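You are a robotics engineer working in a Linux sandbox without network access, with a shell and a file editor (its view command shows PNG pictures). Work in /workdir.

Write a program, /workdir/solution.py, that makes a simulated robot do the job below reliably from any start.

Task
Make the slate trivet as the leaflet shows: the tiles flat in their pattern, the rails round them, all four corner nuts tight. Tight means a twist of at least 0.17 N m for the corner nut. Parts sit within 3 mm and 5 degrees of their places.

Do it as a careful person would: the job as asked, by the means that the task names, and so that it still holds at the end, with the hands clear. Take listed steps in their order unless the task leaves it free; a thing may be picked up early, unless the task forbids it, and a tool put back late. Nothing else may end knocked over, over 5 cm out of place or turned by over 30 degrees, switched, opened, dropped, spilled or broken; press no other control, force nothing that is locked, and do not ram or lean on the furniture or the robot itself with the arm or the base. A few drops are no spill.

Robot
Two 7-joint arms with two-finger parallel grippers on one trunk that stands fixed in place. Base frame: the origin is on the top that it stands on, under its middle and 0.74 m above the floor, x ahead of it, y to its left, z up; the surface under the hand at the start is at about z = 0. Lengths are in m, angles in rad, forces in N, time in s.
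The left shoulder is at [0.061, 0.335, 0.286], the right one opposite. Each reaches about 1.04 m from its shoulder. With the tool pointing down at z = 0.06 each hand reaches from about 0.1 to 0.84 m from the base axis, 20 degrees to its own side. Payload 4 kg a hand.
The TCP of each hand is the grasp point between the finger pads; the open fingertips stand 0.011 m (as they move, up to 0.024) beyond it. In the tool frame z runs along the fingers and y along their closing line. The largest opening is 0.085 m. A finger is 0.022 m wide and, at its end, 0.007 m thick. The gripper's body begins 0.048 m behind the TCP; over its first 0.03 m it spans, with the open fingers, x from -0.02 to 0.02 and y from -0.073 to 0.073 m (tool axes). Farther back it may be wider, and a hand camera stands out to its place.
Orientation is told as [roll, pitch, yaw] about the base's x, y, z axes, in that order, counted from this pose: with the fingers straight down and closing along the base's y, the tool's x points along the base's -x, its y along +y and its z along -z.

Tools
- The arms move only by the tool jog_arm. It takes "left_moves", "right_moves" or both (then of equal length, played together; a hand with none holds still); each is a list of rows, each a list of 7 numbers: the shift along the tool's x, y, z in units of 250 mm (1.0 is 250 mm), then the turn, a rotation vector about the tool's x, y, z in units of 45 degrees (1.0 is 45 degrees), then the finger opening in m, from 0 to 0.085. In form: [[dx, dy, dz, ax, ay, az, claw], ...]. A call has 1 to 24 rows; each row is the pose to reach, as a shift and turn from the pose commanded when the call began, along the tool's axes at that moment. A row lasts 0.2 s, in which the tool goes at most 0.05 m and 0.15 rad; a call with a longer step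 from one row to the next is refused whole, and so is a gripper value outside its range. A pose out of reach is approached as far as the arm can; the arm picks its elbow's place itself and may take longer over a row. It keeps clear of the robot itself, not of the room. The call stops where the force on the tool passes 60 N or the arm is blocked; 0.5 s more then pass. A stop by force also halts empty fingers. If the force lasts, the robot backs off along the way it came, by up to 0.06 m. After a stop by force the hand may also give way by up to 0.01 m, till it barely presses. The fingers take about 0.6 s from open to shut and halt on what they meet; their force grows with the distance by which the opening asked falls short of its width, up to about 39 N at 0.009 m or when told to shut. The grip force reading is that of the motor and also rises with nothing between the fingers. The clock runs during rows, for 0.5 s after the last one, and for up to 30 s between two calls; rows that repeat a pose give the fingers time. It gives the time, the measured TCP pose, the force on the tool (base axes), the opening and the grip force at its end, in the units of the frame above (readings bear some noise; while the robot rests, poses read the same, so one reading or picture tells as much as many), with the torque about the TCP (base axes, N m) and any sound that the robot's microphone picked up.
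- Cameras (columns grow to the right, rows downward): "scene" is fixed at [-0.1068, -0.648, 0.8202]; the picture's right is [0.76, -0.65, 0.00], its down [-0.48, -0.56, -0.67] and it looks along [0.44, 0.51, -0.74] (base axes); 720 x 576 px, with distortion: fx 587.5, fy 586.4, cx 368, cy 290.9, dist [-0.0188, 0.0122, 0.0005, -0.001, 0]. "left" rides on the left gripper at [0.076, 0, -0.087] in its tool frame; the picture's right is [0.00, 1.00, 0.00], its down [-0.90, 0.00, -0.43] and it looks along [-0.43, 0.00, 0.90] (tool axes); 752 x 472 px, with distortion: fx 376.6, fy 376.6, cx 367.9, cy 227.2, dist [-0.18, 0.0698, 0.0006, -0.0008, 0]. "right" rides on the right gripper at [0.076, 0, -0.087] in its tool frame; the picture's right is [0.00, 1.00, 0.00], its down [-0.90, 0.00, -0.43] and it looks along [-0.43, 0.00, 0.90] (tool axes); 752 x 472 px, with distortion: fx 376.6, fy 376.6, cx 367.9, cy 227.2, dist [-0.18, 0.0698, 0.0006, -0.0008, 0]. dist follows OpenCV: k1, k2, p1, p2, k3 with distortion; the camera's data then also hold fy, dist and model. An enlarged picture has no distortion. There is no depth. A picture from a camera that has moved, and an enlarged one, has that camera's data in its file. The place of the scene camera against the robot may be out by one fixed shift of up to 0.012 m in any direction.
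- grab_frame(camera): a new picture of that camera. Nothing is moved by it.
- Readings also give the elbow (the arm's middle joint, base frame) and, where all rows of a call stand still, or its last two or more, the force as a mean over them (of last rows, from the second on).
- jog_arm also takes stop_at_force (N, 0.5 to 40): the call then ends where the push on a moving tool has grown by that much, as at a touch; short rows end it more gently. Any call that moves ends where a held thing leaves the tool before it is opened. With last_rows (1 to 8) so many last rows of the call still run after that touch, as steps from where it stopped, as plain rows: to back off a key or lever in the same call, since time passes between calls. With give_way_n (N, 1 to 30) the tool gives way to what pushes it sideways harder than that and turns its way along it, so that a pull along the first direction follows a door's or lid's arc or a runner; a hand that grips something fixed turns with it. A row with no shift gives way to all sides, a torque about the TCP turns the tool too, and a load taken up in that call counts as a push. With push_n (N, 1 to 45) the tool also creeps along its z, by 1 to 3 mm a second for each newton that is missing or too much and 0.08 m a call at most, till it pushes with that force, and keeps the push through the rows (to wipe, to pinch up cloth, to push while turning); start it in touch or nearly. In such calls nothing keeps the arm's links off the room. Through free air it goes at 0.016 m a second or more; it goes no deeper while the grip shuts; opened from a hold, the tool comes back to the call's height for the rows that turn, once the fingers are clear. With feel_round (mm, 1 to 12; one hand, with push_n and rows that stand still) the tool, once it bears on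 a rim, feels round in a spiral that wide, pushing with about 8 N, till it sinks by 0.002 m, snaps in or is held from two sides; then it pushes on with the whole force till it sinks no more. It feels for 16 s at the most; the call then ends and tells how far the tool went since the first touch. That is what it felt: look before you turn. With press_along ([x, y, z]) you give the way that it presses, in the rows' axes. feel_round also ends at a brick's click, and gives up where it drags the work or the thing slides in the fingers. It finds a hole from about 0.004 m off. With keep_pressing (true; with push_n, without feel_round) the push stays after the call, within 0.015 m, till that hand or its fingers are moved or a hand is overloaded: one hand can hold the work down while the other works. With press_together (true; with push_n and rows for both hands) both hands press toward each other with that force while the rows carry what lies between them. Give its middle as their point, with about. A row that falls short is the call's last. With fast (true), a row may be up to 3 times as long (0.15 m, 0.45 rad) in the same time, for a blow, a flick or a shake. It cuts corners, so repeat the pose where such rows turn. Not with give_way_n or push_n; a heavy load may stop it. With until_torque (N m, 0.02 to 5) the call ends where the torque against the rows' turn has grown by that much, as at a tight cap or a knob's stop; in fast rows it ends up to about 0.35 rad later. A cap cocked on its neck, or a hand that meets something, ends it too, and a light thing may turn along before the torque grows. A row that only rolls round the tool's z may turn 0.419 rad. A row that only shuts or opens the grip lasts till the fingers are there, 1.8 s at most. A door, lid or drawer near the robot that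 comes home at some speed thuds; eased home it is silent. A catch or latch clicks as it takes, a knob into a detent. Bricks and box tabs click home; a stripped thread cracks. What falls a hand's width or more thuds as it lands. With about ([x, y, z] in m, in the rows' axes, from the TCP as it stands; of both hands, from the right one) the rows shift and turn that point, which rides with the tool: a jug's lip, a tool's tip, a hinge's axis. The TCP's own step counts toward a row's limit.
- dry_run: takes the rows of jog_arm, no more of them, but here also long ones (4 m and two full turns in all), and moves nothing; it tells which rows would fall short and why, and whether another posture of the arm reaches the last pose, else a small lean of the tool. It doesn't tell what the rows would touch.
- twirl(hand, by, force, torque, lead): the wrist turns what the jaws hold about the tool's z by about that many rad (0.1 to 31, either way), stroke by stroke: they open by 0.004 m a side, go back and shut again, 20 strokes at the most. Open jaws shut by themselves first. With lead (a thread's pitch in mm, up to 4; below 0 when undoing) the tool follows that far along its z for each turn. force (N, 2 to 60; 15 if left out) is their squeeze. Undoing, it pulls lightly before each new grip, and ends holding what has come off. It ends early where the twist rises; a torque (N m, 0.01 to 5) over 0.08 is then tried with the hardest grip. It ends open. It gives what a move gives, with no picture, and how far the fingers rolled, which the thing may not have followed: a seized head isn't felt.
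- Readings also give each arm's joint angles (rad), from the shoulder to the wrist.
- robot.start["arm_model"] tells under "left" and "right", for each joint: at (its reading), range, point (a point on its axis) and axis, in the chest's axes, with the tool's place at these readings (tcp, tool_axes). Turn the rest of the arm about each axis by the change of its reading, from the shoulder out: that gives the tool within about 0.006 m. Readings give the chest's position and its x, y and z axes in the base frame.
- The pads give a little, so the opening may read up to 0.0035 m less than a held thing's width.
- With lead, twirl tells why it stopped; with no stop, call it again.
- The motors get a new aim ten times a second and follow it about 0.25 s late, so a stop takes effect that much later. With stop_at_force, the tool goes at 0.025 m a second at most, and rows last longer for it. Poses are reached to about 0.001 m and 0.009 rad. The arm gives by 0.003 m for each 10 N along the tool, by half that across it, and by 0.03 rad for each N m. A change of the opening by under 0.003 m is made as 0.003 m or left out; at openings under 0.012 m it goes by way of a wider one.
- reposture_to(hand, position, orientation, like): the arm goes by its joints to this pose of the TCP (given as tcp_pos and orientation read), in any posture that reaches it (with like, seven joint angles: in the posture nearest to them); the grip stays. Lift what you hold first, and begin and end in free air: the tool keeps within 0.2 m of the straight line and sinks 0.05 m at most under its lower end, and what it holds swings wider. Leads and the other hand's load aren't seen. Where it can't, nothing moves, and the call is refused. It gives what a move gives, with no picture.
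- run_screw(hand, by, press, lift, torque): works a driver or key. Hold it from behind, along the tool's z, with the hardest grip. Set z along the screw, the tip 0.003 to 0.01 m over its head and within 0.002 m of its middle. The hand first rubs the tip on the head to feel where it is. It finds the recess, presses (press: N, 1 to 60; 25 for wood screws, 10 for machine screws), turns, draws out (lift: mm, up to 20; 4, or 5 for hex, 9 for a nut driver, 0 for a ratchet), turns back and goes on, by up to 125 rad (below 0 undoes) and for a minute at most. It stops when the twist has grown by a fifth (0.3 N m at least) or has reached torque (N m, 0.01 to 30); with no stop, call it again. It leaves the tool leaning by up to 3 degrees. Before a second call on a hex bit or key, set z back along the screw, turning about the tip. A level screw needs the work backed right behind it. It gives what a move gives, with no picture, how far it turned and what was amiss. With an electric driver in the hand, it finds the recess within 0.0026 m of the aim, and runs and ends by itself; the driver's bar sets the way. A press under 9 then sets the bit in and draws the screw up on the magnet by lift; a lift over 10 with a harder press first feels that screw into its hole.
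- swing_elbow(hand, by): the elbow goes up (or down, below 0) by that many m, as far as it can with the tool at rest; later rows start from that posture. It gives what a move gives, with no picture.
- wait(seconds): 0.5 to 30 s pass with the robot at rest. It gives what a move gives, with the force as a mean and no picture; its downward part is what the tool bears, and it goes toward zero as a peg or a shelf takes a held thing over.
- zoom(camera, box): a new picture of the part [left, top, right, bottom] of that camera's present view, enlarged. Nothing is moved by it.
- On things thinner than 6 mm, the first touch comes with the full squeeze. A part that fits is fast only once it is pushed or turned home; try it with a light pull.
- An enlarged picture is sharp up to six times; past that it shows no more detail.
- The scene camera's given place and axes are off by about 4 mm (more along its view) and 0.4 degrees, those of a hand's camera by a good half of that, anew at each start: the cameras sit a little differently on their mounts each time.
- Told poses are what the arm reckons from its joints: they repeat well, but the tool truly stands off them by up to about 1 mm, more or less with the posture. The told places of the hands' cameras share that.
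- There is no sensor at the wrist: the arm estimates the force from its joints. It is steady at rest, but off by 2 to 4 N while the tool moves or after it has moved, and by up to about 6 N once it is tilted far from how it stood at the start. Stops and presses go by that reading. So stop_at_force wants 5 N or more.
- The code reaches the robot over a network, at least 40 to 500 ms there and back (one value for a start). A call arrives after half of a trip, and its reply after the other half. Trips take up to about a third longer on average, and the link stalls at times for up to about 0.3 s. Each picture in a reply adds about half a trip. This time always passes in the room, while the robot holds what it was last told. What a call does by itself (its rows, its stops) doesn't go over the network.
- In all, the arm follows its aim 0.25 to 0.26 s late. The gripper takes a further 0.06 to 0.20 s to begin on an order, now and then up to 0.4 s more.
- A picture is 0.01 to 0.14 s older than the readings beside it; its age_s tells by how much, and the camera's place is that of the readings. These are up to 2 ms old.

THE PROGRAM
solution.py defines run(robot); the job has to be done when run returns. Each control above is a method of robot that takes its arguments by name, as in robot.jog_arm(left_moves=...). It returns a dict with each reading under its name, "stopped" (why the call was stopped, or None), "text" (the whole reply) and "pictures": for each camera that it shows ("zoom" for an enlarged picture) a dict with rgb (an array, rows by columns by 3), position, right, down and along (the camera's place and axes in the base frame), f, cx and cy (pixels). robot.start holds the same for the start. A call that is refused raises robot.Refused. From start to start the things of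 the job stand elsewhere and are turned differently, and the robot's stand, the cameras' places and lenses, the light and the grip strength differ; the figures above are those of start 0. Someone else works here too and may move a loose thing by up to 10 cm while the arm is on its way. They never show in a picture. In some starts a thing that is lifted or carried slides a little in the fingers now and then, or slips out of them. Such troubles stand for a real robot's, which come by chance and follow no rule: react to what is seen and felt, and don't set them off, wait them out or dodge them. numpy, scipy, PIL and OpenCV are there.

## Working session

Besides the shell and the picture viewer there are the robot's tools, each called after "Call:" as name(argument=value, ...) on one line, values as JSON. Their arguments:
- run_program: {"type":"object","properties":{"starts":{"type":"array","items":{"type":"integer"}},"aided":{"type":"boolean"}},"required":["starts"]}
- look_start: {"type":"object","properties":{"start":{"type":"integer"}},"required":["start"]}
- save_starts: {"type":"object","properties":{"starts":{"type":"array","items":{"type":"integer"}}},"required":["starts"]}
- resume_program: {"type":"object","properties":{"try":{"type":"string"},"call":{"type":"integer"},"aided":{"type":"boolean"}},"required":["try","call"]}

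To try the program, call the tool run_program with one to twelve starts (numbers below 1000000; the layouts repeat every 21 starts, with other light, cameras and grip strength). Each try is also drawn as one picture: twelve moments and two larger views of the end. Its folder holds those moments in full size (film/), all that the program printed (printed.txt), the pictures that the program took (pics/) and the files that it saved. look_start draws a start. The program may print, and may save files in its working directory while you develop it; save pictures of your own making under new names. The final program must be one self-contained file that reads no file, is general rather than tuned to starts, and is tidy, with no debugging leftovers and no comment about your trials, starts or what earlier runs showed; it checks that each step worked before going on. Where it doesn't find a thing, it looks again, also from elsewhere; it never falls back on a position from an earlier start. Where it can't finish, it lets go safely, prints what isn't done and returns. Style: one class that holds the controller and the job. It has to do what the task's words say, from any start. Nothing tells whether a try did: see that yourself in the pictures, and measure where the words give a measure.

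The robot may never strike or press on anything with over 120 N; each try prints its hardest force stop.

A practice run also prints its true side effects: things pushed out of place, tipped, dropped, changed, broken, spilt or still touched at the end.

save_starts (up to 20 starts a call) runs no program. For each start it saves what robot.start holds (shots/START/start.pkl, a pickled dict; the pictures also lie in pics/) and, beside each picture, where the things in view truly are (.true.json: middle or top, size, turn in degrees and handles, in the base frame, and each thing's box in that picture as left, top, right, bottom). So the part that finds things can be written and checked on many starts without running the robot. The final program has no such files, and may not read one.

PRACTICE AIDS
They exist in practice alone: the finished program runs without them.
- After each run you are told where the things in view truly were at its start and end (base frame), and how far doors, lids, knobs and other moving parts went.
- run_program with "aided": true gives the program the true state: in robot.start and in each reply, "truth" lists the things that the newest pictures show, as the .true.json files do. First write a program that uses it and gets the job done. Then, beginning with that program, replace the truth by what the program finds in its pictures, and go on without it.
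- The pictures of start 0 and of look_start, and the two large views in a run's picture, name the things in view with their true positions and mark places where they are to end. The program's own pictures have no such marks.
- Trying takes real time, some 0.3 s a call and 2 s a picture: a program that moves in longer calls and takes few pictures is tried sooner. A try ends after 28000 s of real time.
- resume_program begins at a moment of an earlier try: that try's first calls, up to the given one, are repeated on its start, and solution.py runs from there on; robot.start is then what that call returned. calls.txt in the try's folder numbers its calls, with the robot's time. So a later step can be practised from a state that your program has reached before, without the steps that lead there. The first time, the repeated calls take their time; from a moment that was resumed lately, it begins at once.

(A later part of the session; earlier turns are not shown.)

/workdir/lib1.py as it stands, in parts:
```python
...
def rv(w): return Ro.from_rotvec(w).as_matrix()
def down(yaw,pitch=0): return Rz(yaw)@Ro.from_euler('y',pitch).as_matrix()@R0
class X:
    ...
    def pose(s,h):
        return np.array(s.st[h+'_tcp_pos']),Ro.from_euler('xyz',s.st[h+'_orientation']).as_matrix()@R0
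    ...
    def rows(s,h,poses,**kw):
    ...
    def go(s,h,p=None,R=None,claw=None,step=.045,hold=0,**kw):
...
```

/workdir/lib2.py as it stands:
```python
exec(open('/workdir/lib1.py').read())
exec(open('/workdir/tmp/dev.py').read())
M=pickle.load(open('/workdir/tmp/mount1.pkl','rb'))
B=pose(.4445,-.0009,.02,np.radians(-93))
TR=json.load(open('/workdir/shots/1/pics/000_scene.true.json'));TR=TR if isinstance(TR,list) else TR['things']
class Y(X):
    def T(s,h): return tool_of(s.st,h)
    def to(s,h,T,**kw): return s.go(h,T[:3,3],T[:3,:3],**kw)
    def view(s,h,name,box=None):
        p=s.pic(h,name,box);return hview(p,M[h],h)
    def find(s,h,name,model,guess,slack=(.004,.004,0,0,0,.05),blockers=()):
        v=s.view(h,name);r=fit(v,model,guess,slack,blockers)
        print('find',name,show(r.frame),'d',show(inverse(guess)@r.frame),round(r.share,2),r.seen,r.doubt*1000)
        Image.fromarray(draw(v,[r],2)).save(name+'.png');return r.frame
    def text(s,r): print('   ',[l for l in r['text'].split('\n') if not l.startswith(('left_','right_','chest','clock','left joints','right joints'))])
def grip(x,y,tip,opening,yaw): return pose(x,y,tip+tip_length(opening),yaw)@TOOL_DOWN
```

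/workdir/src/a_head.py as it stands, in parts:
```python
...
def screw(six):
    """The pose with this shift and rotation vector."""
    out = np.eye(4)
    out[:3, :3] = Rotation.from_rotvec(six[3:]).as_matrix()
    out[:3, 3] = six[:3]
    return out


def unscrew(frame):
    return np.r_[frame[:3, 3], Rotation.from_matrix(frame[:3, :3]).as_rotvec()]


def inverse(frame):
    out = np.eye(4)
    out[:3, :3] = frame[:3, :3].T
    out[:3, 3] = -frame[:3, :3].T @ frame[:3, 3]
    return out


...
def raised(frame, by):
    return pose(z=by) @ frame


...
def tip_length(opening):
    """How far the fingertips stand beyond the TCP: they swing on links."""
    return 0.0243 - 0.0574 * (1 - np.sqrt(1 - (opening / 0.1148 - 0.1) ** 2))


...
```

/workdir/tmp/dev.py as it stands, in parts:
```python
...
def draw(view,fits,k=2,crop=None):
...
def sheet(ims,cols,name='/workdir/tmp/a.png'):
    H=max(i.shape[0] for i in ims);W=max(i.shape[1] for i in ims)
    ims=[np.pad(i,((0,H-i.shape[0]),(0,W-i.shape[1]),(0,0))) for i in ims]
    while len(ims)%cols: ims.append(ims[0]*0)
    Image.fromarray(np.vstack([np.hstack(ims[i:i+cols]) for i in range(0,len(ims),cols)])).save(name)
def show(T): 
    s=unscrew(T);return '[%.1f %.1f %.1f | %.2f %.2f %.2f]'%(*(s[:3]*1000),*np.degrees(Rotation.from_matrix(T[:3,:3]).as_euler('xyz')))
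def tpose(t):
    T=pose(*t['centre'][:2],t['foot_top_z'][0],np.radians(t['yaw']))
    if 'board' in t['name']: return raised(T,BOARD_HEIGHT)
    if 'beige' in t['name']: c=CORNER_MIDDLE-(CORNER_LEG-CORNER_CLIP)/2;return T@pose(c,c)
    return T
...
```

View /workdir/tmp/b.png

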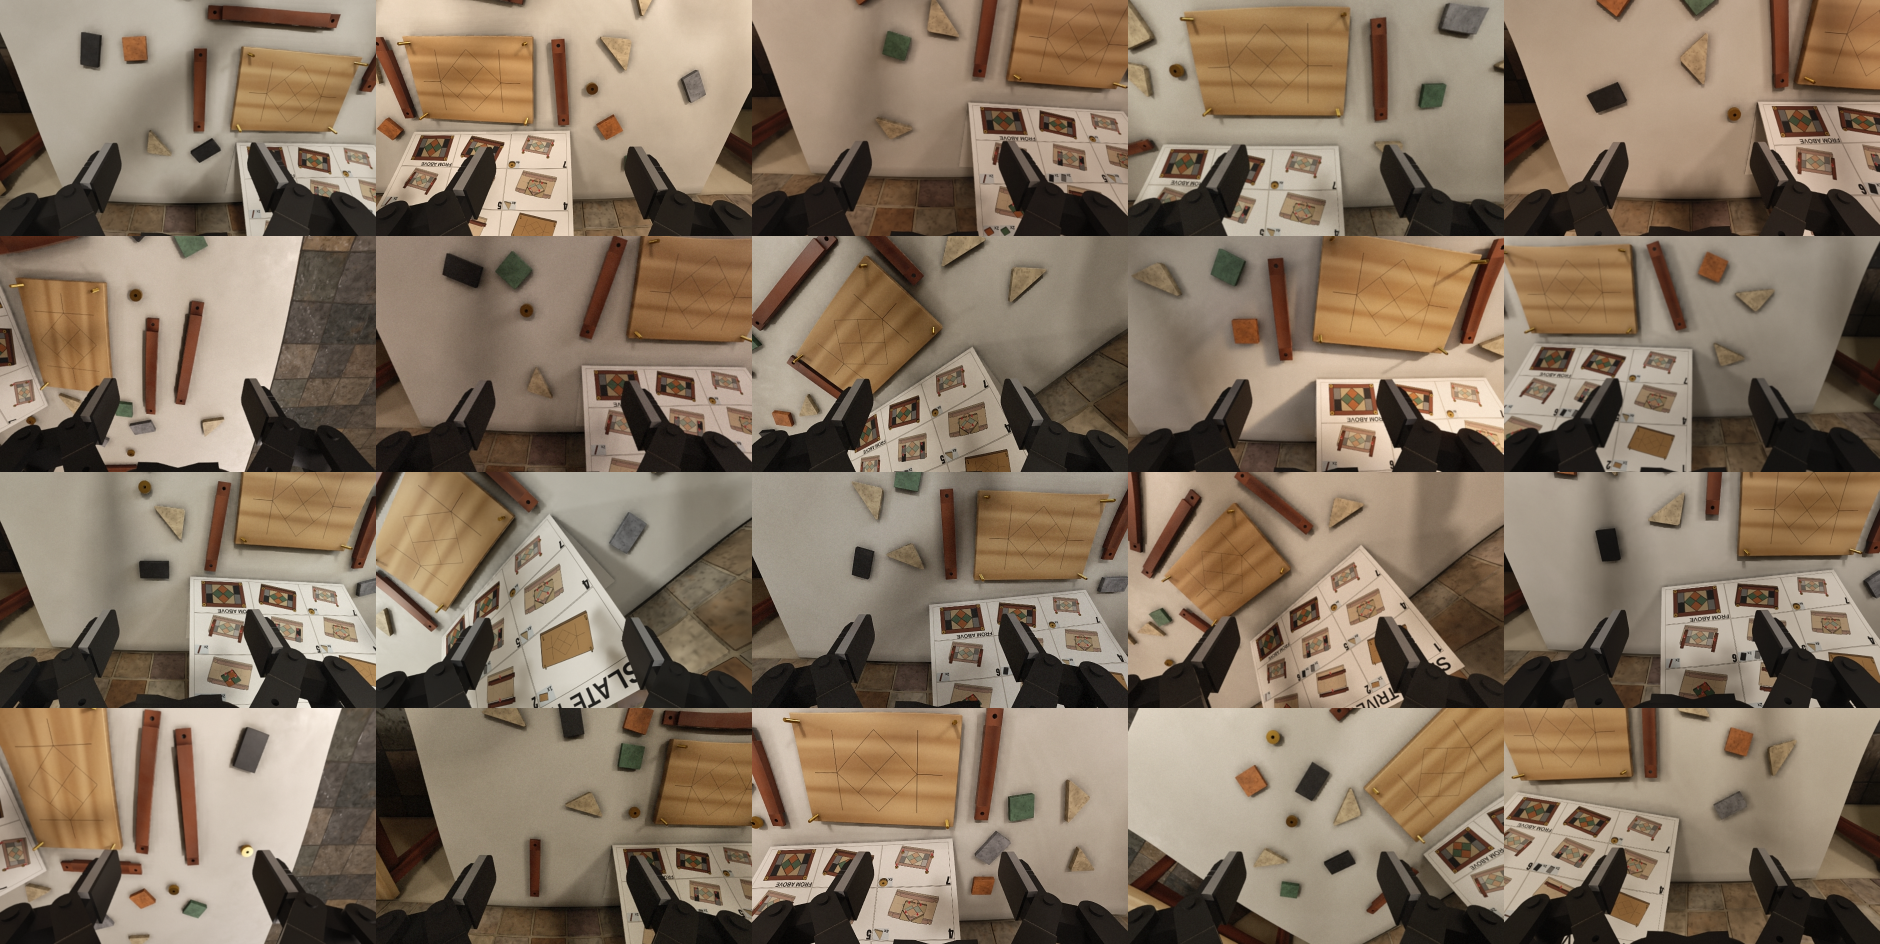

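```bash
cd /workdir; grep -n . runs/009_start1/calls.txt | sed -n 36,44p; cat > solution.py <<'EOF'
exec(open('/workdir/lib2.py').read())
def run(robot):
    x=Y(robot);h='left';x.claw[h]=.07
    T=tpose(TR[9])
    for k,yaw in enumerate((0,1.57,3.0,4.4)):
        x.to(h,pose(T[0,3],T[1,3],.05,yaw+.6)@pose(.055,0)@TOOL_DOWN)
        T1=x.find(h,f't{k}',CORNER,T,(.004,.004,0,0,0,.05))
    T=T1;w=(CORNER_LEG-CORNER_CLIP)/np.sqrt(2);mid=((CORNER_LEG+CORNER_CLIP)/4-CORNER_MIDDLE)
    G=grip(mid,mid,.0025,w,3*np.pi/4);print(w,mid)
    x.to(h,raised(T@G,.03));x.to(h,T@G,step=.015);x.go(h,claw=0.);x.show(h,'grip');x.to(h,raised(T@G,.06))
    Q=x.find(h,'t5',CORNER,x.T(h)@inverse(G),(.002,.002,.001,.01,.01,.03))
    c=FIELD_Y-TILE_INSET-CORNER_MIDDLE;goal=B@pose(c,c,0,np.pi);land=B@pose(c+.04,c-.016,0,np.pi)
    x.to(h,raised(land@G,.04));x.to(h,raised(land@G,.0005),step=.012);x.show(h,'landed');x.go(h,claw=w+.006);x.to(h,raised(land@G,.03))
    P=pose(-CORNER_MIDDLE-.011,-.004,.003+tip_length(.025),np.pi)@TOOL_DOWN
    x.to(h,raised(land@P,.03),claw=.025);L=x.find(h,'t6',CORNER,land);print('land err',show(inverse(land)@L))
    x.to(h,raised(L@pose(-.004)@P,.015));x.to(h,L@pose(-.004)@P,step=.01);x.to(h,L@P,step=.01);x.to(h,goal@P,step=.006);x.show(h,'pushed')
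    x.to(h,goal@pose(-.004)@P);x.to(h,raised(goal@pose(-.004)@P,.03));L=x.find(h,'t7',CORNER,goal,(.006,.006,0,0,0,.1));print('goal err',show(inverse(goal)@L))
    D=pose(0,0,.012+tip_length(.008),np.pi)@TOOL_DOWN
    x.to(h,raised(L@D,.01),claw=.008);x.to(h,raised(L@D,-.002),step=.004);x.show(h,'press')
    goal=L@pose(-.02,.02);x.to(h,raised(goal@D,-.002),step=.004);x.show(h,'dragged');x.to(h,raised(goal@pose(-.03)@D,.03),claw=.04);L=x.find(h,'t8',CORNER,goal,(.012,.012,0,0,0,.15));print('drag err',show(inverse(goal)@L))
    x.to(h,raised(x.T(h),.08))
    T=tpose(TR[15]);x.to(h,grip(.42,.45,.12,.04,np.pi));x.to(h,grip(T[0,3]-.04,T[1,3],.05,.04,np.pi));T=x.find(h,'g1',END,T)
    R=down(np.pi+.3,0);tip=T[:3,3]+[0,0,.012]
    R=rv(np.array([np.sin(.3),-np.cos(.3),0])*.7)@R
    def at(p): return p-R[:,2]*.0243+[0,0,.011*np.sin(.7)]
    x.go(h,at(tip+[0,0,.02]),R,claw=0.);x.go(h,at(tip-[0,0,.005]),step=.003,stop_at_force=6);x.show(h,'touch');x.go(h,x.cmd[h][0]-[0,0,.002]);x.show(h,'press')
    x.go(h,x.cmd[h][0]+[-.12,-.03,0],step=.012);x.show(h,'dragged');x.go(h,x.cmd[h][0]+[0,0,.05],claw=.08)
    G=pose(-.12,-.03)@T;x.to(h,grip(G[0,3]-.04,G[1,3],.08,.04,np.pi));x.find(h,'g2',END,G,(.015,.015,0,0,0,.2))
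EOF
```

```text
36:36 55.1 s grab_frame
37:37 56.1 s jog_arm
38:38 58.0 s jog_arm
39:39 58.1 s grab_frame
40:40 61.8 s jog_arm
41:41 61.9 s grab_frame
42:42 62.6 s zoom
43:43 64.8 s jog_arm
44:44 66.0 s jog_arm
```

Call:
resume_program(try="runs/009_start1", call=37)

```text
start 1: the program ran to its end; ended at 125 s after 44 calls; force stops 0; side effects: none; picture: runs/014_start1/film.png
truly, at the start (base frame, m): trivet board middle [0.445, -0.001, 0.025], turned -93.0 degrees; long rail middle [0.132, -0.043, 0.008], turned 107.0 degrees; short rail middle [0.458, 0.197, 0.008], turned 4.0 degrees; long rail middle [0.251, -0.008, 0.008], turned -103.0 degrees; short rail middle [0.44, -0.193, 0.008], turned 2.0 degrees; orange square tile middle [0.566, 0.316, 0.006], turned 34.0 degrees; orange square tile middle [0.574, -0.269, 0.006], turned 38.0 degrees; green square tile middle [0.208, -0.466, 0.006], turned 180.0 degrees; green square tile middle [0.68, 0.398, 0.006], turned -173.0 degrees; beige corner tile middle [0.391, 0.307, 0.006], turned -93.0 degrees; beige corner tile middle [0.408, -0.263, 0.006], turned -100.0 degrees; beige corner tile middle [0.528, -0.388, 0.006], turned 157.0 degrees; beige corner tile middle [0.271, 0.343, 0.006], turned -114.0 degrees; black end tile middle [0.171, -0.318, 0.006], turned -11.0 degrees; grey end tile middle [0.206, 0.229, 0.006], turned -155.0 degrees; grey end tile middle [0.459, 0.511, 0.006], turned -56.0 degrees
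truly, at the end (base frame, m): trivet board middle [0.446, -0.001, 0.025], turned -93.0 degrees; long rail middle [0.132, -0.043, 0.008], turned 107.0 degrees; short rail middle [0.452, 0.124, 0.028], turned -3.0 degrees; long rail middle [0.53, -0.004, 0.028], turned -93.0 degrees; short rail middle [0.44, -0.193, 0.008], turned 2.0 degrees; orange square tile middle [0.566, 0.316, 0.006], turned 34.0 degrees; orange square tile middle [0.574, -0.269, 0.006], turned 38.0 degrees; green square tile middle [0.208, -0.466, 0.006], turned 180.0 degrees; green square tile middle [0.68, 0.398, 0.006], turned -173.0 degrees; beige corner tile middle [0.449, -0.061, 0.026], turned 86.0 degrees; beige corner tile middle [0.408, -0.263, 0.006], turned -100.0 degrees; beige corner tile middle [0.528, -0.388, 0.006], turned 157.0 degrees; beige corner tile middle [0.271, 0.343, 0.006], turned -114.0 degrees; black end tile middle [0.171, -0.318, 0.006], turned -11.0 degrees; grey end tile middle [0.206, 0.229, 0.006], turned -155.0 degrees; grey end tile middle [0.458, 0.511, 0.006], turned -56.0 degrees
01 0.0001 3.8877]
goal err [-0.6 1.8 -0.0 | -0.00 0.00 -0.11]
press t 104.4 [0.4893, -0.0496, 0.0564] [2.3 1.  2.1] [ 3.9 -2.2  3.1] F [-2.7, 3.8, 5.9] T [-0.55, -0.07, -0.03] open 0.0072 0.0 q [1.019, 0.925, 0.567, 1.36, -0.527, 1.009, -1.873] 
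  RESYNC None [2.7 0.8 2.1] [ 2.8 -3.1  6.1] ["left joints allow a turn about the tool's z of: [5.934, -1.396]"]
dragged t 106.5 [0.4686, -0.0687, 0.0564] [0. 0. 0.] [0. 0. 0.] F [-0.6, 2.8, 2.7] T [-0.49, 0.1, -0.16] open 0.0072 0.0 q [1.072, 0.922, 0.567, 1.37, -0.527, 1.002, -1.92] 
find t8 [457.7 -69.8 20.0 | -0.00 0.00 86.09] d [-0.8 8.2 -0.0 | -0.00 -0.00 -0.80] 0.97 38 [0.1075 0.0948 0.0001 0.0001 0.0001 3.0304]
drag err [-0.8 8.2 -0.0 | -0.00 -0.00 -0.80]
find g1 [458.5 512.2 -0.0 | 0.00 -0.00 -56.11] d [-1.3 0.3 -0.0 | 0.00 -0.00 -0.11] 0.59 34 [0.0901 0.1298 0.0001 0.0001 0.0001 4.3248]
  RESYNC None [ 0.8  1.3 -0.5] [ -0.6  40.5 -17.6] ["left joints allow a turn about the tool's z of: [2.269, -5.061]"]
  RESYNC stopped in row 9 (left hand): the force on the tool changed by as much as was asked; the commanded pose now lies on the row's line, as far along as the tool got [-0.1  0.5  4.7] [-0. -0.  0.] ["left joints allow a turn about the tool's z of: [1.92, -5.061]", "stopped in row 9 (left hand): the force on the tool changed by as much as was asked; the commanded pose now lies on the row's line, as far along as the tool got"]
touch t 120.0 [0.4435, 0.5081, 0.0374] [0. 0. 0.] [0. 0. 0.] F [-1.7, 3.3, 1.8] T [-0.55, 0.19, -0.24] open 0.0 17.6 q [-1.234, 1.134, -1.033, 2.532, -0.606, -1.047, 1.169] stopped in row 9 (left hand): the force on the tool changed by as much as was asked; the commanded pose now lies on the row's line, as far along as the tool got
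press t 120.8 [0.4438, 0.5079, 0.0373] [ 0.3 -0.2  1.9] [ 2.6 -3.4 -0.8] F [-3.2, 3.0, 4.7] T [-0.55, 0.11, -0.3] open 0.0 17.2 q [-1.241, 1.15, -1.051, 2.532, -0.614, -1.063, 1.187] 
  RESYNC None [120.3  29.8   1.9] [ 2.6 -3.4 -0.8] ['left hand out of reach, approached as far as the arm can: row 1 (row 1: joint 4 at its end (1 is at the shoulder); short by 0.011 m and 0.0 rad)', "left joints allow a turn about the tool's z of: [1.92, -5.061]"]
dragged t 121.6 [0.4438, 0.5079, 0.0373] [0. 0. 0.] [0. 0. 0.] F [-3.2, 3.2, 4.9] T [-0.55, 0.11, -0.29] open 0.0 17.1 q [-1.241, 1.15, -1.051, 2.532, -0.614, -1.063, 1.187] 
find g2 [336.4 477.6 -0.0 | 0.00 -0.00 -57.61] d [2.7 -4.3 0.0 | -0.00 0.00 -1.50] 0.0 34 [ 0.6861  2.2166  0.0001  0.0001  0.0001 33.2672]
```

```bash
cd /workdir; cut -c1-210 runs/014_start1/printed.txt | head -14; python - <<'EOF'
exec(open('/workdir/tmp/dev.py').read())
ims=[cv2.resize(np.array(Image.open(f'runs/014_start1/{n}.png'))[:700,250:1250],None,fx=.66,fy=.66,interpolation=cv2.INTER_AREA) for n in ('t0','t2','t5','t6','t7','g1')]
sheet(ims,3)
EOF
```

```text
find t0 [381.1 317.0 -0.0 | -0.00 -0.00 -93.84] d [-0.2 -1.1 -0.0 | -0.00 -0.00 -0.84] 0.81 32 [0.1146 0.1031 0.0001 0.0001 0.0001 3.0978]
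find t1 [381.9 317.1 -0.0 | -0.00 0.00 -93.36] d [-0.3 -0.4 -0.0 | -0.00 0.00 -0.36] 1.0 37 [0.0838 0.0838 0.0001 0.0001 0.0001 2.5551]
find t2 [381.9 317.4 -0.0 | 0.00 0.00 -93.40] d [-0.6 -0.4 -0.0 | 0.00 0.00 -0.40] 0.78 32 [0.077  0.1084 0.0001 0.0001 0.0001 3.5964]
find t3 [381.3 317.3 -0.0 | 0.00 0.00 -93.20] d [-0.5 -1.0 -0.0 | 0.00 0.00 -0.20] 0.7 37 [0.0689 0.0741 0.0001 0.0001 0.0001 2.5012]
0.04497909806465097 -0.004634170875528237
grip t 81.2 [0.3778, 0.3222, 0.0236] [ 0.9 -0.  -0.7] [-5.  -0.4 -3.5] F [-0.3, 1.9, 1.8] T [-0.44, 0.08, 0.06] open 0.0451 22.2 q [-0.22, 0.62, -0.318, 2.272, 0.585, 0.325, 1.815] 
find t5 [381.3 316.3 59.0 | 0.16 -0.27 -93.42] d [0.4 0.0 -0.2 | 0.12 0.02 -0.02] 1.0 23 [0.244  0.1661 0.3988 7.9168 9.2696 4.6815]
landed t 90.5 [0.4735, -0.094, 0.0451] [-1.6  0.   0.3] [-1.3  1.5 -5.4] F [-0.2, 1.7, 0.1] T [-0.43, 0.22, -0.06] open 0.0451 21.4 q [0.986, 0.946, 0.38, 1.276, -0.37, 0.988, -1.274] 
find t6 [469.1 -88.4 20.0 | -0.00 0.00 86.68] d [0.6 1.7 -0.0 | -0.00 0.00 -0.32] 0.87 38 [0.0878 0.0941 0.0001 0.0001 0.0001 3.2616]
land err [0.6 1.7 -0.0 | -0.00 0.00 -0.32]
  RESYNC None [-3.6 -1.9  0.8] [-6.9  2.4 -6.9] ["left joints allow a turn about the tool's z of: [5.934, -1.396]"]
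pushed t 99.6 [0.4874, -0.0856, 0.0477] [0. 0. 0.] [0. 0. 0.] F [-5.0, -0.5, 0.1] T [-0.33, -0.05, -0.19] open 0.0253 0.1 q [1.04, 0.979, 0.562, 1.264, -0.545, 1.045, -1.922] 
find t7 [487.0 -50.6 20.0 | -0.00 0.00 86.89] d [-0.6 1.8 -0.0 | -0.00 0.00 -0.11] 0.55 38 [0.1016 0.1211 0.0001 0.0001 0.0001 3.8877]
goal err [-0.6 1.8 -0.0 | -0.00 0.00 -0.11]
```

View /workdir/tmp/a.png

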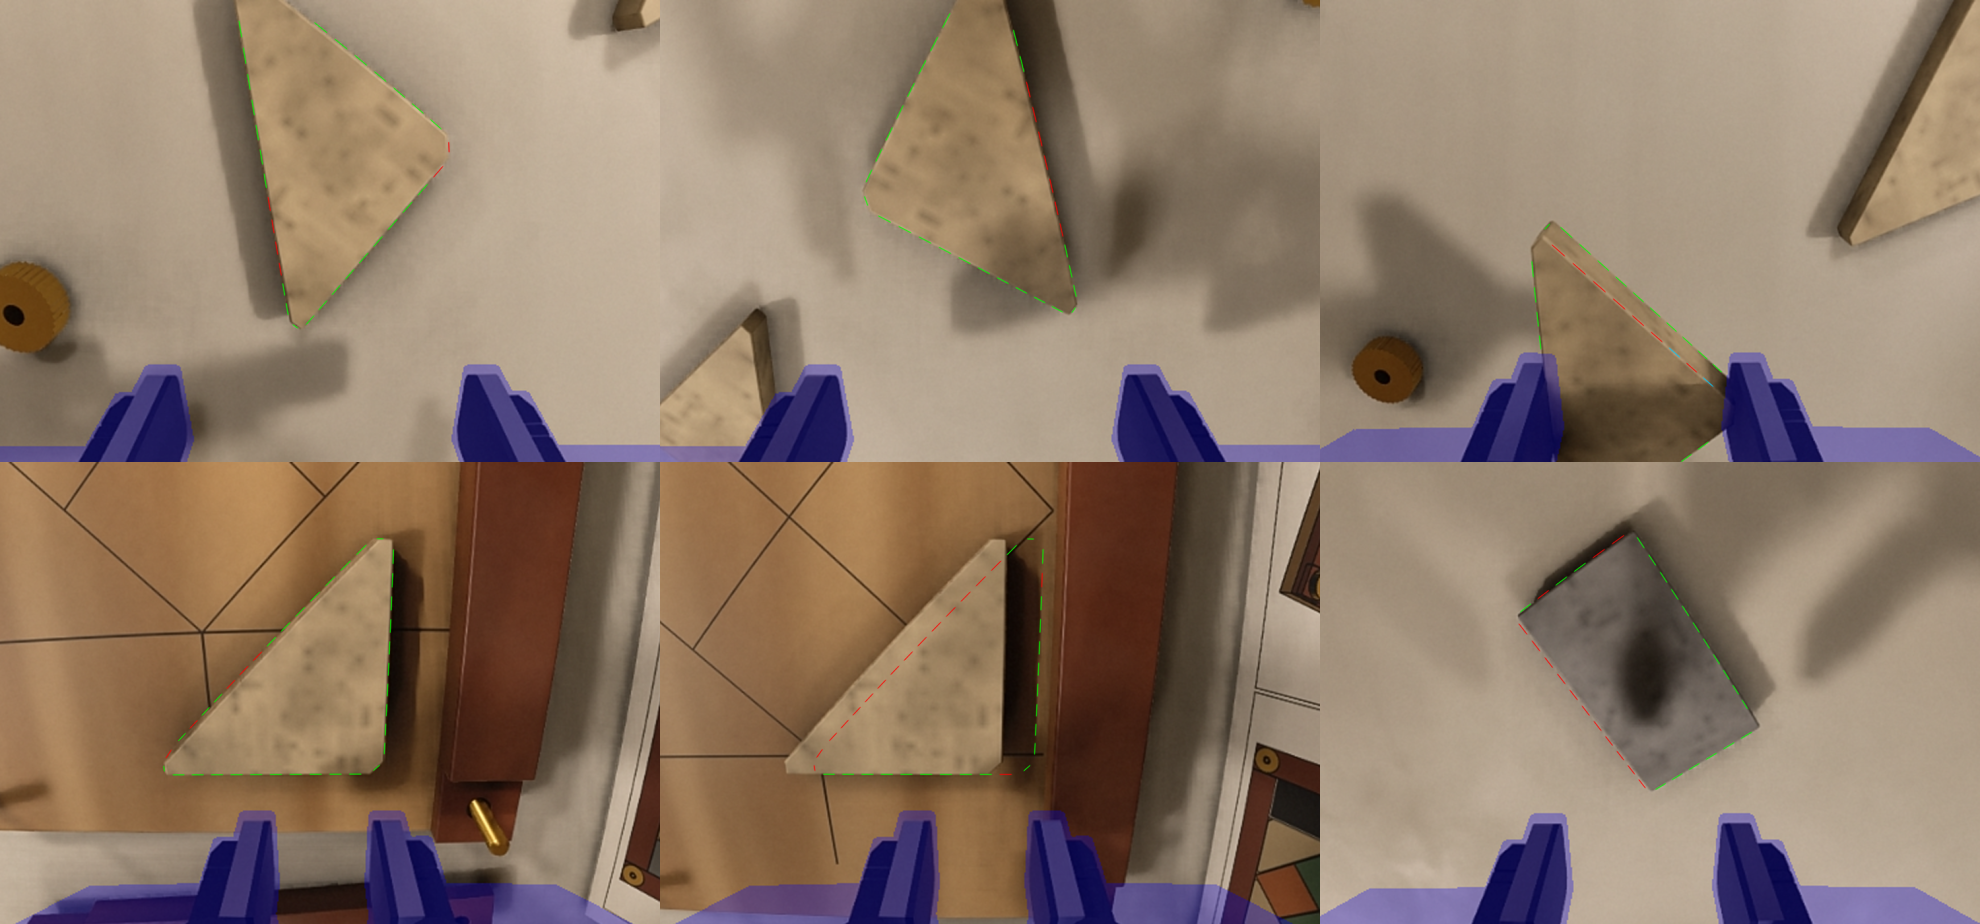

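```bash
cd /workdir; cat >> lib2.py <<'EOF'
def settle(x,h,T,tag='',n=3,gain=1.):
    out=[]
    for k in range(n+1):
        e=(x.T(h)[:3,3]-T[:3,3]);out.append((e*1000).round(1).tolist())
        if np.linalg.norm(e[:2])<.0005 or k==n: break
        x.go(h,x.cmd[h][0]-gain*e*[1,1,0])
    print('settle',tag,out)
def best(x,h,name,model,goal):
    v=x.view(h,name);R=[fit(v,model,goal@pose(a,b),(.003,.003,0,0,0,.05)) for a in (-.006,0,.006) for b in (-.006,0,.006,.012)]
    r=max(R,key=lambda r:r.share);print(name,'err',show(inverse(goal)@r.frame),r.share);Image.fromarray(draw(v,[r],2)).save(name+'.png');return r.frame
EOF
cat > solution.py <<'EOF'
exec(open('/workdir/lib2.py').read())
def run(robot):
    x=Y(robot);h='left';x.claw[h]=.07
    T=tpose(TR[9]);w=.045;mid=((CORNER_LEG+CORNER_CLIP)/4-CORNER_MIDDLE)
    G=grip(mid,mid,.0025,w,3*np.pi/4)
    x.to(h,raised(T@G,.05));T=x.find(h,'t0',CORNER,T)
    x.to(h,T@G,step=.015);x.go(h,claw=0.);x.to(h,raised(T@G,.06))
    c=FIELD_Y-TILE_INSET-CORNER_MIDDLE;goal=B@pose(c,c,0,np.pi);land=B@pose(c+.04,c-.016,0,np.pi)
    x.to(h,raised(land@G,.04));settle(x,h,land@G);x.to(h,raised(land@G,.0005),step=.012);settle(x,h,land@G);x.go(h,claw=w+.006);x.to(h,raised(land@G,.03))
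    P=pose(-CORNER_MIDDLE-.011,.006,.003+tip_length(.025),np.pi)@TOOL_DOWN
    x.to(h,raised(land@P,.03),claw=.025);L=best(x,h,'t6',CORNER,land)
    x.to(h,raised(L@pose(-.004)@P,.015));x.to(h,L@pose(-.004)@P,step=.01);x.to(h,L@P,step=.01);settle(x,h,L@P);x.to(h,goal@P,step=.006);x.show(h,'pushed');settle(x,h,goal@P)
    x.to(h,goal@pose(-.004)@P);x.to(h,raised(goal@pose(-.004)@P,.03));L=best(x,h,'t7',CORNER,goal)
    D=pose(0,0,.012+tip_length(0.),np.pi)@TOOL_DOWN
    for k,d in enumerate(((-.02,.01),(-.003,0),(0,.002),(.002,-.002),(0,-.006))):
        x.to(h,raised(L@D,.01),claw=.0);x.to(h,raised(L@D,-.0015),step=.004);x.show(h,'press');a=x.T(h)
        goal=L@pose(*d);x.go(h,x.cmd[h][0]+goal[:3,3]-L[:3,3],step=.004);x.show(h,'dragged');print(d,L[:3,:3].T@(x.T(h)-a)[:3,3]*1000)
        x.to(h,raised(goal@D,.01));x.to(h,raised(goal@pose(-.04)@D,.03));L=best(x,h,f'd{k}',CORNER,goal)
    x.to(h,raised(x.T(h),.08),claw=.04)
    T=tpose(TR[8]);x.to(h,grip(.42,.35,.12,.04,0));x.to(h,grip(T[0,3]-.07,T[1,3],.06,.04,0));T=x.find(h,'g1',SQUARE,T)
    R=down(.1,-.7);tip=T[:3,3]+[0,0,.012]
    def at(p): return p-R[:,2]*.0243+R[:,0]*.011
    x.go(h,at(tip+[0,0,.02]),R,claw=0.);x.go(h,at(tip-[0,0,.005]),step=.003,stop_at_force=6);x.show(h,'touch');x.go(h,x.cmd[h][0]-[0,0,.002]);x.show(h,'press')
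    x.go(h,x.cmd[h][0]+[-.06,.02,0],step=.012);x.show(h,'dragged');x.go(h,x.cmd[h][0]+[0,0,.05],claw=.08)
    G=pose(-.06,.02)@T;x.to(h,grip(G[0,3]-.04,G[1,3],.08,.04,0));best(x,h,'g2',SQUARE,G)
EOF
```

```text
(no output)
```

Call:
resume_program(try="runs/009_start1", call=38)

```text
start 1: the program ran to its end; ended at 136 s after 64 calls; force stops 0; side effects: none; picture: runs/015_start1/film.png
truly, at the start (base frame, m): trivet board middle [0.445, -0.001, 0.025], turned -93.0 degrees; long rail middle [0.132, -0.043, 0.008], turned 107.0 degrees; short rail middle [0.458, 0.197, 0.008], turned 4.0 degrees; long rail middle [0.251, -0.008, 0.008], turned -103.0 degrees; short rail middle [0.44, -0.193, 0.008], turned 2.0 degrees; orange square tile middle [0.566, 0.316, 0.006], turned 34.0 degrees; orange square tile middle [0.574, -0.269, 0.006], turned 38.0 degrees; green square tile middle [0.208, -0.466, 0.006], turned 180.0 degrees; green square tile middle [0.68, 0.398, 0.006], turned -173.0 degrees; beige corner tile middle [0.391, 0.307, 0.006], turned -93.0 degrees; beige corner tile middle [0.408, -0.263, 0.006], turned -100.0 degrees; beige corner tile middle [0.528, -0.388, 0.006], turned 157.0 degrees; beige corner tile middle [0.271, 0.343, 0.006], turned -114.0 degrees; black end tile middle [0.171, -0.318, 0.006], turned -11.0 degrees; grey end tile middle [0.206, 0.229, 0.006], turned -155.0 degrees; grey end tile middle [0.459, 0.511, 0.006], turned -56.0 degrees
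truly, at the end (base frame, m): trivet board middle [0.445, -0.001, 0.025], turned -93.0 degrees; long rail middle [0.132, -0.043, 0.008], turned 107.0 degrees; short rail middle [0.451, 0.124, 0.028], turned -3.0 degrees; long rail middle [0.528, -0.004, 0.028], turned -93.0 degrees; short rail middle [0.44, -0.193, 0.008], turned 2.0 degrees; orange square tile middle [0.566, 0.316, 0.006], turned 34.0 degrees; orange square tile middle [0.574, -0.269, 0.006], turned 38.0 degrees; green square tile middle [0.208, -0.466, 0.006], turned 180.0 degrees; green square tile middle [0.62, 0.416, 0.006], turned -174.0 degrees; beige corner tile middle [0.469, -0.04, 0.026], turned 87.0 degrees; beige corner tile middle [0.408, -0.263, 0.006], turned -100.0 degrees; beige corner tile middle [0.528, -0.388, 0.006], turned 157.0 degrees; beige corner tile middle [0.271, 0.343, 0.006], turned -114.0 degrees; black end tile middle [0.171, -0.318, 0.006], turned -11.0 degrees; grey end tile middle [0.206, 0.229, 0.006], turned -155.0 degrees; grey end tile middle [0.459, 0.511, 0.006], turned -56.0 degrees
74, -0.0563, 0.0562] [-1.1 -0.5  1.7] [-6.9  2.4 -4.4] F [0.0, 1.7, 1.6] T [-0.46, 0.21, -0.17] open 0.0 17.5 q [1.112, 0.929, 0.674, 1.419, -0.637, 1.016, -1.808] 
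(0, 0.002) [-0.0076  2.0025  0.1   ]
d2 err [6.8 -8.6 -0.0 | -0.00 0.00 -0.08] 1.0
press t 110.3 [0.4767, -0.0498, 0.0563] [-0.8 -0.4  1.8] [-6.8  3.4 -1. ] F [2.4, 2.3, -1.0] T [-0.43, 0.43, -0.09] open 0.0 13.8 q [1.084, 0.93, 0.661, 1.407, -0.627, 1.018, -1.799] 
dragged t 111.1 [0.4786, -0.0483, 0.0563] [-1.  -0.8  1.8] [-6.9  1.4 -2. ] F [2.2, 2.3, -1.0] T [-0.54, 0.44, -0.11] open 0.0 17.9 q [1.079, 0.93, 0.661, 1.407, -0.627, 1.018, -1.794] 
(0.002, -0.002) [ 1.6026 -1.8143 -0.    ]
d3 err [-1.4 1.6 -0.0 | -0.00 0.00 0.01] 0.9736842105263158
press t 115.5 [0.477, -0.0495, 0.0561] [-0.9 -0.6  1.6] [-4.8  4.3 -2.2] F [-0.4, 1.4, 0.8] T [-0.31, 0.07, -0.06] open 0.0 17.5 q [1.091, 0.934, 0.679, 1.407, -0.641, 1.025, -1.789] 
dragged t 116.5 [0.483, -0.05, 0.0561] [-0.9 -0.8  1.6] [-6.9  2.4 -2.2] F [-0.1, 1.6, 0.6] T [-0.41, 0.16, -0.13] open 0.0 18.0 q [1.08, 0.942, 0.679, 1.388, -0.641, 1.035, -1.787] 
(0, -0.006) [-0.1693 -6.0184 -0.    ]
d4 err [-0.5 6.4 -0.0 | -0.00 0.00 -0.27] 0.868421052631579
find g1 [680.1 398.0 -0.0 | -0.00 -0.00 -173.27] d [-0.1 0.0 -0.0 | -0.00 -0.00 -0.27] 0.97 33 [0.1594 0.1044 0.0001 0.0001 0.0001 6.6339]
  RESYNC stopped in row 5 (left hand): the force on the tool changed by as much as was asked; the commanded pose now lies on the row's line, as far along as the tool got [ 1.2 -1.4 19.3] [ 1.3  2.1 -6.7] ["left joints allow a turn about the tool's z of: [5.585, -2.967]", "stopped in row 5 (left hand): the force on the tool changed by as much as was asked; the commanded pose now lies on the row's line, as far along as the tool got"]
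touch t 129.8 [0.6573, 0.3942, 0.0378] [0. 0. 0.] [0. 0. 0.] F [-0.8, 2.0, 0.9] T [-0.3, 0.38, -0.28] open 0.0 18.0 q [0.468, 1.011, 0.883, 2.04, -2.283, 0.733, -1.21] stopped in row 5 (left hand): the force on the tool changed by as much as was asked; the commanded pose now lies on the row's line, as far along as the tool got
press t 130.6 [0.6574, 0.3942, 0.0377] [0.1 0.  1.9] [ 0.4 -4.   0. ] F [-1.8, 1.6, 4.5] T [-0.29, 0.39, -0.25] open 0.0 11.9 q [0.468, 1.012, 0.885, 2.042, -2.288, 0.737, -1.206] 
dragged t 132.3 [0.598, 0.4132, 0.0377] [ 0.7 -1.   1.9] [-1.1 -5.1 -1.3] F [2.5, 0.7, 3.8] T [-0.42, 0.23, -0.21] open 0.0 12.3 q [0.443, 1.007, 0.93, 2.229, -2.354, 0.908, -1.044] 
g2 err [-0.0 1.1 -0.0 | -0.00 -0.00 -0.15] 1.0
```

```bash
cd /workdir; cut -c1-170 runs/015_start1/printed.txt
```

```text
find t0 [381.1 316.7 -0.0 | -0.00 -0.00 -93.24] d [0.1 -1.2 -0.0 | -0.00 -0.00 -0.24] 0.74 38 [0.1135 0.095  0.0001 0.0001 0.0001 3.6173]
settle  [[-1.1, -0.2, 41.7], [-0.2, 0.0, 41.3]]
settle  [[-1.2, 0.1, 1.9], [0.1, -0.4, 2.0]]
t6 err [-0.2 0.5 -0.0 | -0.00 -0.00 -0.19] 0.9473684210526315
settle  [[-1.5, -0.4, 1.6], [0.2, 0.3, 2.0]]
pushed t 87.0 [0.4798, -0.0834, 0.0485] [-1.2 -0.2  1.6] [-6.9  2.4 -3.9] F [-1.1, -0.4, -0.7] T [-0.02, -0.07, -0.07] open 0.0256 0.1 q [1.105, 0.99, 0.674, 1.3, -0.648,
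settle  [[-1.2, -0.2, 1.6], [0.4, -0.2, 1.5]]
t7 err [0.2 11.0 -0.0 | -0.00 0.00 -0.09] 1.0
press t 92.7 [0.4769, -0.0495, 0.056] [-0.9 -0.2  1.5] [-6.9  2.4 -3.3] F [-0.9, 1.9, 0.9] T [-0.56, 0.0, -0.07] open 0.0 18.3 q [1.087, 0.932, 0.668, 1.408, -0.632, 1.01
dragged t 94.5 [0.4658, -0.0689, 0.0563] [-1.  -0.2  1.8] [-6.9  2.4 -3.3] F [0.3, 3.2, -1.3] T [-0.51, 0.22, 0.06] open 0.0 17.7 q [1.121, 0.941, 0.67, 1.386, -0.632, 1.
(-0.02, 0.01) [-19.9696  10.0392   0.3   ]
d0 err [5.9 4.0 0.0 | 0.00 -0.00 0.05] 0.3783783783783784
press t 99.1 [0.462, -0.0632, 0.0562] [-1.1 -0.6  1.7] [-6.8  3.4 -3.1] F [-1.8, 2.6, 0.7] T [-0.41, -0.13, -0.14] open 0.0 16.7 q [1.119, 0.925, 0.658, 1.415, -0.623, 1.
dragged t 99.9 [0.4617, -0.066, 0.0563] [-1.2 -0.4  1.8] [-6.9  1.4 -4.1] F [-1.8, 3.4, 0.3] T [-0.63, -0.08, -0.16] open 0.0 17.8 q [1.121, 0.929, 0.658, 1.407, -0.623, 
(-0.003, 0) [-2.812  0.151  0.1  ]
d1 err [10.1 -7.1 -0.0 | -0.00 0.00 -0.04] 0.5135135135135135
press t 104.7 [0.4694, -0.0564, 0.0561] [-1.1 -0.5  1.6] [-6.8  4.4 -4.5] F [-1.3, 1.9, 3.8] T [-0.36, -0.03, -0.02] open 0.0 18.0 q [1.107, 0.932, 0.674, 1.412, -0.635, 
dragged t 105.4 [0.4674, -0.0563, 0.0562] [-1.1 -0.5  1.7] [-6.9  2.4 -4.4] F [0.0, 1.7, 1.6] T [-0.46, 0.21, -0.17] open 0.0 17.5 q [1.112, 0.929, 0.674, 1.419, -0.637, 
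(0, 0.002) [-0.0076  2.0025  0.1   ]
d2 err [6.8 -8.6 -0.0 | -0.00 0.00 -0.08] 1.0
press t 110.3 [0.4767, -0.0498, 0.0563] [-0.8 -0.4  1.8] [-6.8  3.4 -1. ] F [2.4, 2.3, -1.0] T [-0.43, 0.43, -0.09] open 0.0 13.8 q [1.084, 0.93, 0.661, 1.407, -0.627, 1.
dragged t 111.1 [0.4786, -0.0483, 0.0563] [-1.  -0.8  1.8] [-6.9  1.4 -2. ] F [2.2, 2.3, -1.0] T [-0.54, 0.44, -0.11] open 0.0 17.9 q [1.079, 0.93, 0.661, 1.407, -0.627, 
(0.002, -0.002) [ 1.6026 -1.8143 -0.    ]
d3 err [-1.4 1.6 -0.0 | -0.00 0.00 0.01] 0.9736842105263158
press t 115.5 [0.477, -0.0495, 0.0561] [-0.9 -0.6  1.6] [-4.8  4.3 -2.2] F [-0.4, 1.4, 0.8] T [-0.31, 0.07, -0.06] open 0.0 17.5 q [1.091, 0.934, 0.679, 1.407, -0.641, 1.
dragged t 116.5 [0.483, -0.05, 0.0561] [-0.9 -0.8  1.6] [-6.9  2.4 -2.2] F [-0.1, 1.6, 0.6] T [-0.41, 0.16, -0.13] open 0.0 18.0 q [1.08, 0.942, 0.679, 1.388, -0.641, 1.0
(0, -0.006) [-0.1693 -6.0184 -0.    ]
d4 err [-0.5 6.4 -0.0 | -0.00 0.00 -0.27] 0.868421052631579
find g1 [680.1 398.0 -0.0 | -0.00 -0.00 -173.27] d [-0.1 0.0 -0.0 | -0.00 -0.00 -0.27] 0.97 33 [0.1594 0.1044 0.0001 0.0001 0.0001 6.6339]
  RESYNC stopped in row 5 (left hand): the force on the tool changed by as much as was asked; the commanded pose now lies on the row's line, as far along as the tool got 
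touch t 129.8 [0.6573, 0.3942, 0.0378] [0. 0. 0.] [0. 0. 0.] F [-0.8, 2.0, 0.9] T [-0.3, 0.38, -0.28] open 0.0 18.0 q [0.468, 1.011, 0.883, 2.04, -2.283, 0.733, -1.21] st
press t 130.6 [0.6574, 0.3942, 0.0377] [0.1 0.  1.9] [ 0.4 -4.   0. ] F [-1.8, 1.6, 4.5] T [-0.29, 0.39, -0.25] open 0.0 11.9 q [0.468, 1.012, 0.885, 2.042, -2.288, 0.737
dragged t 132.3 [0.598, 0.4132, 0.0377] [ 0.7 -1.   1.9] [-1.1 -5.1 -1.3] F [2.5, 0.7, 3.8] T [-0.42, 0.23, -0.21] open 0.0 12.3 q [0.443, 1.007, 0.93, 2.229, -2.354, 0.9
g2 err [-0.0 1.1 -0.0 | -0.00 -0.00 -0.15] 1.0
```

```bash
cd /workdir; grep -n . runs/015_start1/calls.txt | sed -n 50,58p; cat > solution.py <<'EOF'
exec(open('/workdir/lib2.py').read())
def run(robot):
    x=Y(robot);h='left';x.claw[h]=.014
    c=FIELD_Y-TILE_INSET-CORNER_MIDDLE;goal=B@pose(c,c,0,np.pi);L=B@pose(c+.04,c-.016,0,np.pi)
    D=pose(-.002,-.002,.012+tip_length(.014),np.pi)@TOOL_DOWN
    x.to(h,raised(L@pose(-.05)@D,.03));L=best(x,h,'d',CORNER,L)
    for k,(g,depth) in enumerate(((goal,.0015),(goal@pose(-.02,.01),.0015),(goal@pose(-.018,.01),.0015),(goal@pose(-.018,.0085),.0015),(goal@pose(-.018,.01,0,.1),.0015),(goal@pose(-.02,.02,0,-.1),.003),(goal,.003),(goal@pose(-.04,.016),.003),(goal@pose(0,-.002),.0015))):
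        x.to(h,raised(L@D,.006));x.to(h,raised(L@D,-.004),step=.005,stop_at_force=6);a=x.T(h)
        T=raised(g@inverse(L)@a,-depth);p0,R0_=x.cmd[h];n=int(np.ceil(np.linalg.norm(T[:3,3]-a[:3,3])/.008))+1
        a2=raised(a,-depth);S=unscrew(inverse(a2)@T)
        x.rows(h,[((a2@screw(S*j/n))[:3,3],(a2@screw(S*j/n))[:3,:3]) for j in range(n+1)]);print(' touch',a[2,3],'F',x.st[h+'_ft_force'],'short',show(inverse(T)@x.T(h)),x.st['clock'])
        x.to(h,raised(T,.012));x.to(h,raised(g@pose(-.05)@D,.03));L=best(x,h,f'd{k}',CORNER,g)
EOF
```

```text
50:50 78.8 s jog_arm
51:51 80.6 s jog_arm
52:52 80.7 s grab_frame
53:53 82.4 s jog_arm
54:54 83.3 s jog_arm
55:55 84.1 s jog_arm
56:56 84.9 s jog_arm
57:57 87.0 s jog_arm
58:58 87.8 s jog_arm
```

Call:
resume_program(try="runs/015_start1", call=51)

```text
start 1: the program ran to its end; ended at 141 s after 56 calls; force stops 0; side effects: none; picture: runs/016_start1/film.png
truly, at the start (base frame, m): trivet board middle [0.445, -0.001, 0.025], turned -93.0 degrees; long rail middle [0.132, -0.043, 0.008], turned 107.0 degrees; short rail middle [0.458, 0.197, 0.008], turned 4.0 degrees; long rail middle [0.251, -0.008, 0.008], turned -103.0 degrees; short rail middle [0.44, -0.193, 0.008], turned 2.0 degrees; orange square tile middle [0.566, 0.316, 0.006], turned 34.0 degrees; orange square tile middle [0.574, -0.269, 0.006], turned 38.0 degrees; green square tile middle [0.208, -0.466, 0.006], turned 180.0 degrees; green square tile middle [0.68, 0.398, 0.006], turned -173.0 degrees; beige corner tile middle [0.391, 0.307, 0.006], turned -93.0 degrees; beige corner tile middle [0.408, -0.263, 0.006], turned -100.0 degrees; beige corner tile middle [0.528, -0.388, 0.006], turned 157.0 degrees; beige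 corner tile middle [0.271, 0.343, 0.006], turned -114.0 degrees; black end tile middle [0.171, -0.318, 0.006], turned -11.0 degrees; grey end tile middle [0.206, 0.229, 0.006], turned -155.0 degrees; grey end tile middle [0.459, 0.511, 0.006], turned -56.0 degrees
truly, at the end (base frame, m): trivet board middle [0.445, -0.001, 0.025], turned -93.0 degrees; long rail middle [0.132, -0.043, 0.008], turned 107.0 degrees; short rail middle [0.451, 0.124, 0.028], turned -3.0 degrees; long rail middle [0.528, -0.004, 0.028], turned -93.0 degrees; short rail middle [0.44, -0.193, 0.008], turned 2.0 degrees; orange square tile middle [0.566, 0.316, 0.006], turned 34.0 degrees; orange square tile middle [0.574, -0.269, 0.006], turned 38.0 degrees; green square tile middle [0.208, -0.466, 0.006], turned 180.0 degrees; green square tile middle [0.68, 0.398, 0.006], turned -173.0 degrees; beige corner tile middle [0.481, -0.043, 0.026], turned 87.0 degrees; beige corner tile middle [0.408, -0.263, 0.006], turned -100.0 degrees; beige corner tile middle [0.528, -0.388, 0.006], turned 157.0 degrees; beige corner tile middle [0.271, 0.343, 0.006], turned -114.0 degrees; black end tile middle [0.171, -0.318, 0.006], turned -11.0 degrees; grey end tile middle [0.206, 0.229, 0.006], turned -155.0 degrees; grey end tile middle [0.459, 0.511, 0.006], turned -56.0 degrees
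None [ 1.9 -1.1  2.8] [-9.4 -1.6  3.1] ["left joints allow a turn about the tool's z of: [5.934, -1.571]"]
 touch 0.0566 F [2.3, 1.7, 4.3] short [-0.8 2.0 -2.8 | -0.17 -0.52 -0.18] 118.4
  RESYNC None [-1.7  2.2 -3. ] [ 5.9 -0.9 -1.9] ["left joints allow a turn about the tool's z of: [5.934, -1.571]"]
d5 err [-0.2 -5.5 -0.0 | -0.00 0.00 3.34] 1.0
  RESYNC stopped in row 2 (left hand): the force on the tool changed by as much as was asked; the commanded pose now lies on the row's line, as far along as the tool got [-0.1 -0.9  4.1] [-1.8  2.2 -3.2] ["left joints allow a turn about the tool's z of: [5.934, -1.396]", "stopped in row 2 (left hand): the force on the tool changed by as much as was asked; the commanded pose now lies on the row's line, as far along as the tool got"]
  RESYNC None [ 0.3 -0.5  3. ] [-2.1 -1.9 -2.7] ["left joints allow a turn about the tool's z of: [5.934, -1.396]"]
 touch 0.0564 F [-1.0, 2.3, 4.6] short [-0.5 0.4 -3.0 | -0.11 -0.11 0.15] 125.3
  RESYNC None [-0.1  0.1 -2.8] [7.  0.6 6.3] ["left joints allow a turn about the tool's z of: [5.934, -1.396]"]
d6 err [-0.8 0.1 -0.0 | -0.00 0.00 -0.95] 0.9459459459459459
  RESYNC stopped in row 2 (left hand): the force on the tool changed by as much as was asked; the commanded pose now lies on the row's line, as far along as the tool got [0.2 0.3 4.2] [-2.   0.1  2.8] ["left joints allow a turn about the tool's z of: [5.934, -1.396]", "stopped in row 2 (left hand): the force on the tool changed by as much as was asked; the commanded pose now lies on the row's line, as far along as the tool got"]
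  RESYNC None [1.  1.4 2.8] [-0.1 -2.  -5.6] ["left joints allow a turn about the tool's z of: [5.934, -1.396]"]
 touch 0.0565 F [1.8, 3.7, 5.4] short [1.5 0.9 -2.8 | -0.11 -0.00 0.32] 132.3
  RESYNC None [-1.  -1.  -2.6] [-0.1 -2.   2.4] ["left joints allow a turn about the tool's z of: [5.934, -1.396]"]
d7 err [1.1 -1.1 -0.0 | -0.00 0.00 -0.68] 1.0
  RESYNC stopped in row 2 (left hand): the force on the tool changed by as much as was asked; the commanded pose now lies on the row's line, as far along as the tool got [ 0.2 -0.7  4.3] [0.4 7.  0. ] ["left joints allow a turn about the tool's z of: [5.934, -1.396]", "stopped in row 2 (left hand): the force on the tool changed by as much as was asked; the commanded pose now lies on the row's line, as far along as the tool got"]
 touch 0.0566 F [0.5, -1.5, 3.3] short [-1.1 -1.4 -1.5 | -0.23 -0.28 0.40] 139.3
d8 err [-1.6 0.8 0.0 | 0.00 -0.00 -0.13] 1.0
```

```bash
cd /workdir; grep -v RESYNC runs/016_start1/printed.txt | cut -c1-170
```

```text
d err [-0.2 0.4 -0.0 | -0.00 0.00 -0.35] 1.0
 touch 0.0564 F [0.1, 2.2, 2.7] short [-0.2 0.6 -1.7 | -0.06 -0.23 0.40] 87.4
d0 err [-0.4 0.1 0.0 | 0.00 -0.00 -0.23] 0.8648648648648649
 touch 0.0564 F [1.3, 5.1, 2.6] short [1.5 1.5 -1.6 | -0.17 -0.06 0.29] 93.9
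d1 err [2.0 -1.9 -0.0 | -0.00 0.00 -0.41] 1.0
 touch 0.0564 F [-0.5, 2.4, 3.0] short [-0.1 1.9 -1.4 | -0.11 -0.00 -0.16] 100.0
d2 err [0.1 -1.8 -0.0 | -0.00 0.00 -0.36] 1.0
 touch 0.0563 F [-2.1, 2.2, 5.8] short [0.1 0.4 -1.4 | 0.00 -0.11 -0.04] 106.0
d3 err [0.1 -0.2 -0.0 | -0.00 0.00 -0.42] 1.0
 touch 0.0564 F [2.4, 2.6, 3.5] short [0.1 0.7 -1.6 | -0.23 -0.23 -0.09] 112.2
d4 err [-0.1 -1.8 -0.0 | -0.00 0.00 -5.78] 1.0
 touch 0.0566 F [2.3, 1.7, 4.3] short [-0.8 2.0 -2.8 | -0.17 -0.52 -0.18] 118.4
d5 err [-0.2 -5.5 -0.0 | -0.00 0.00 3.34] 1.0
 touch 0.0564 F [-1.0, 2.3, 4.6] short [-0.5 0.4 -3.0 | -0.11 -0.11 0.15] 125.3
d6 err [-0.8 0.1 -0.0 | -0.00 0.00 -0.95] 0.9459459459459459
 touch 0.0565 F [1.8, 3.7, 5.4] short [1.5 0.9 -2.8 | -0.11 -0.00 0.32] 132.3
d7 err [1.1 -1.1 -0.0 | -0.00 0.00 -0.68] 1.0
 touch 0.0566 F [0.5, -1.5, 3.3] short [-1.1 -1.4 -1.5 | -0.23 -0.28 0.40] 139.3
d8 err [-1.6 0.8 0.0 | 0.00 -0.00 -0.13] 1.0
```

```bash
cd /workdir; python - <<'EOF'
exec(open('/workdir/tmp/dev.py').read())
ref=np.array(Image.open('runs/003_start1/pics/001_zoom.png').convert('RGB'))
W,H=.43,.312;S=2500
src=np.float32([[113,126],[457,27],[615,350],[344,558]]);dst=np.float32([[0,0],[W*S,0],[W*S,H*S],[0,H*S]])+50
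T=cv2.warpPerspective(ref,cv2.getPerspectiveTransform(src,dst),(int(W*S)+100,int(H*S)+100),flags=cv2.INTER_CUBIC)
sheet([T],1)
EOF
```

```text
(no output)
```

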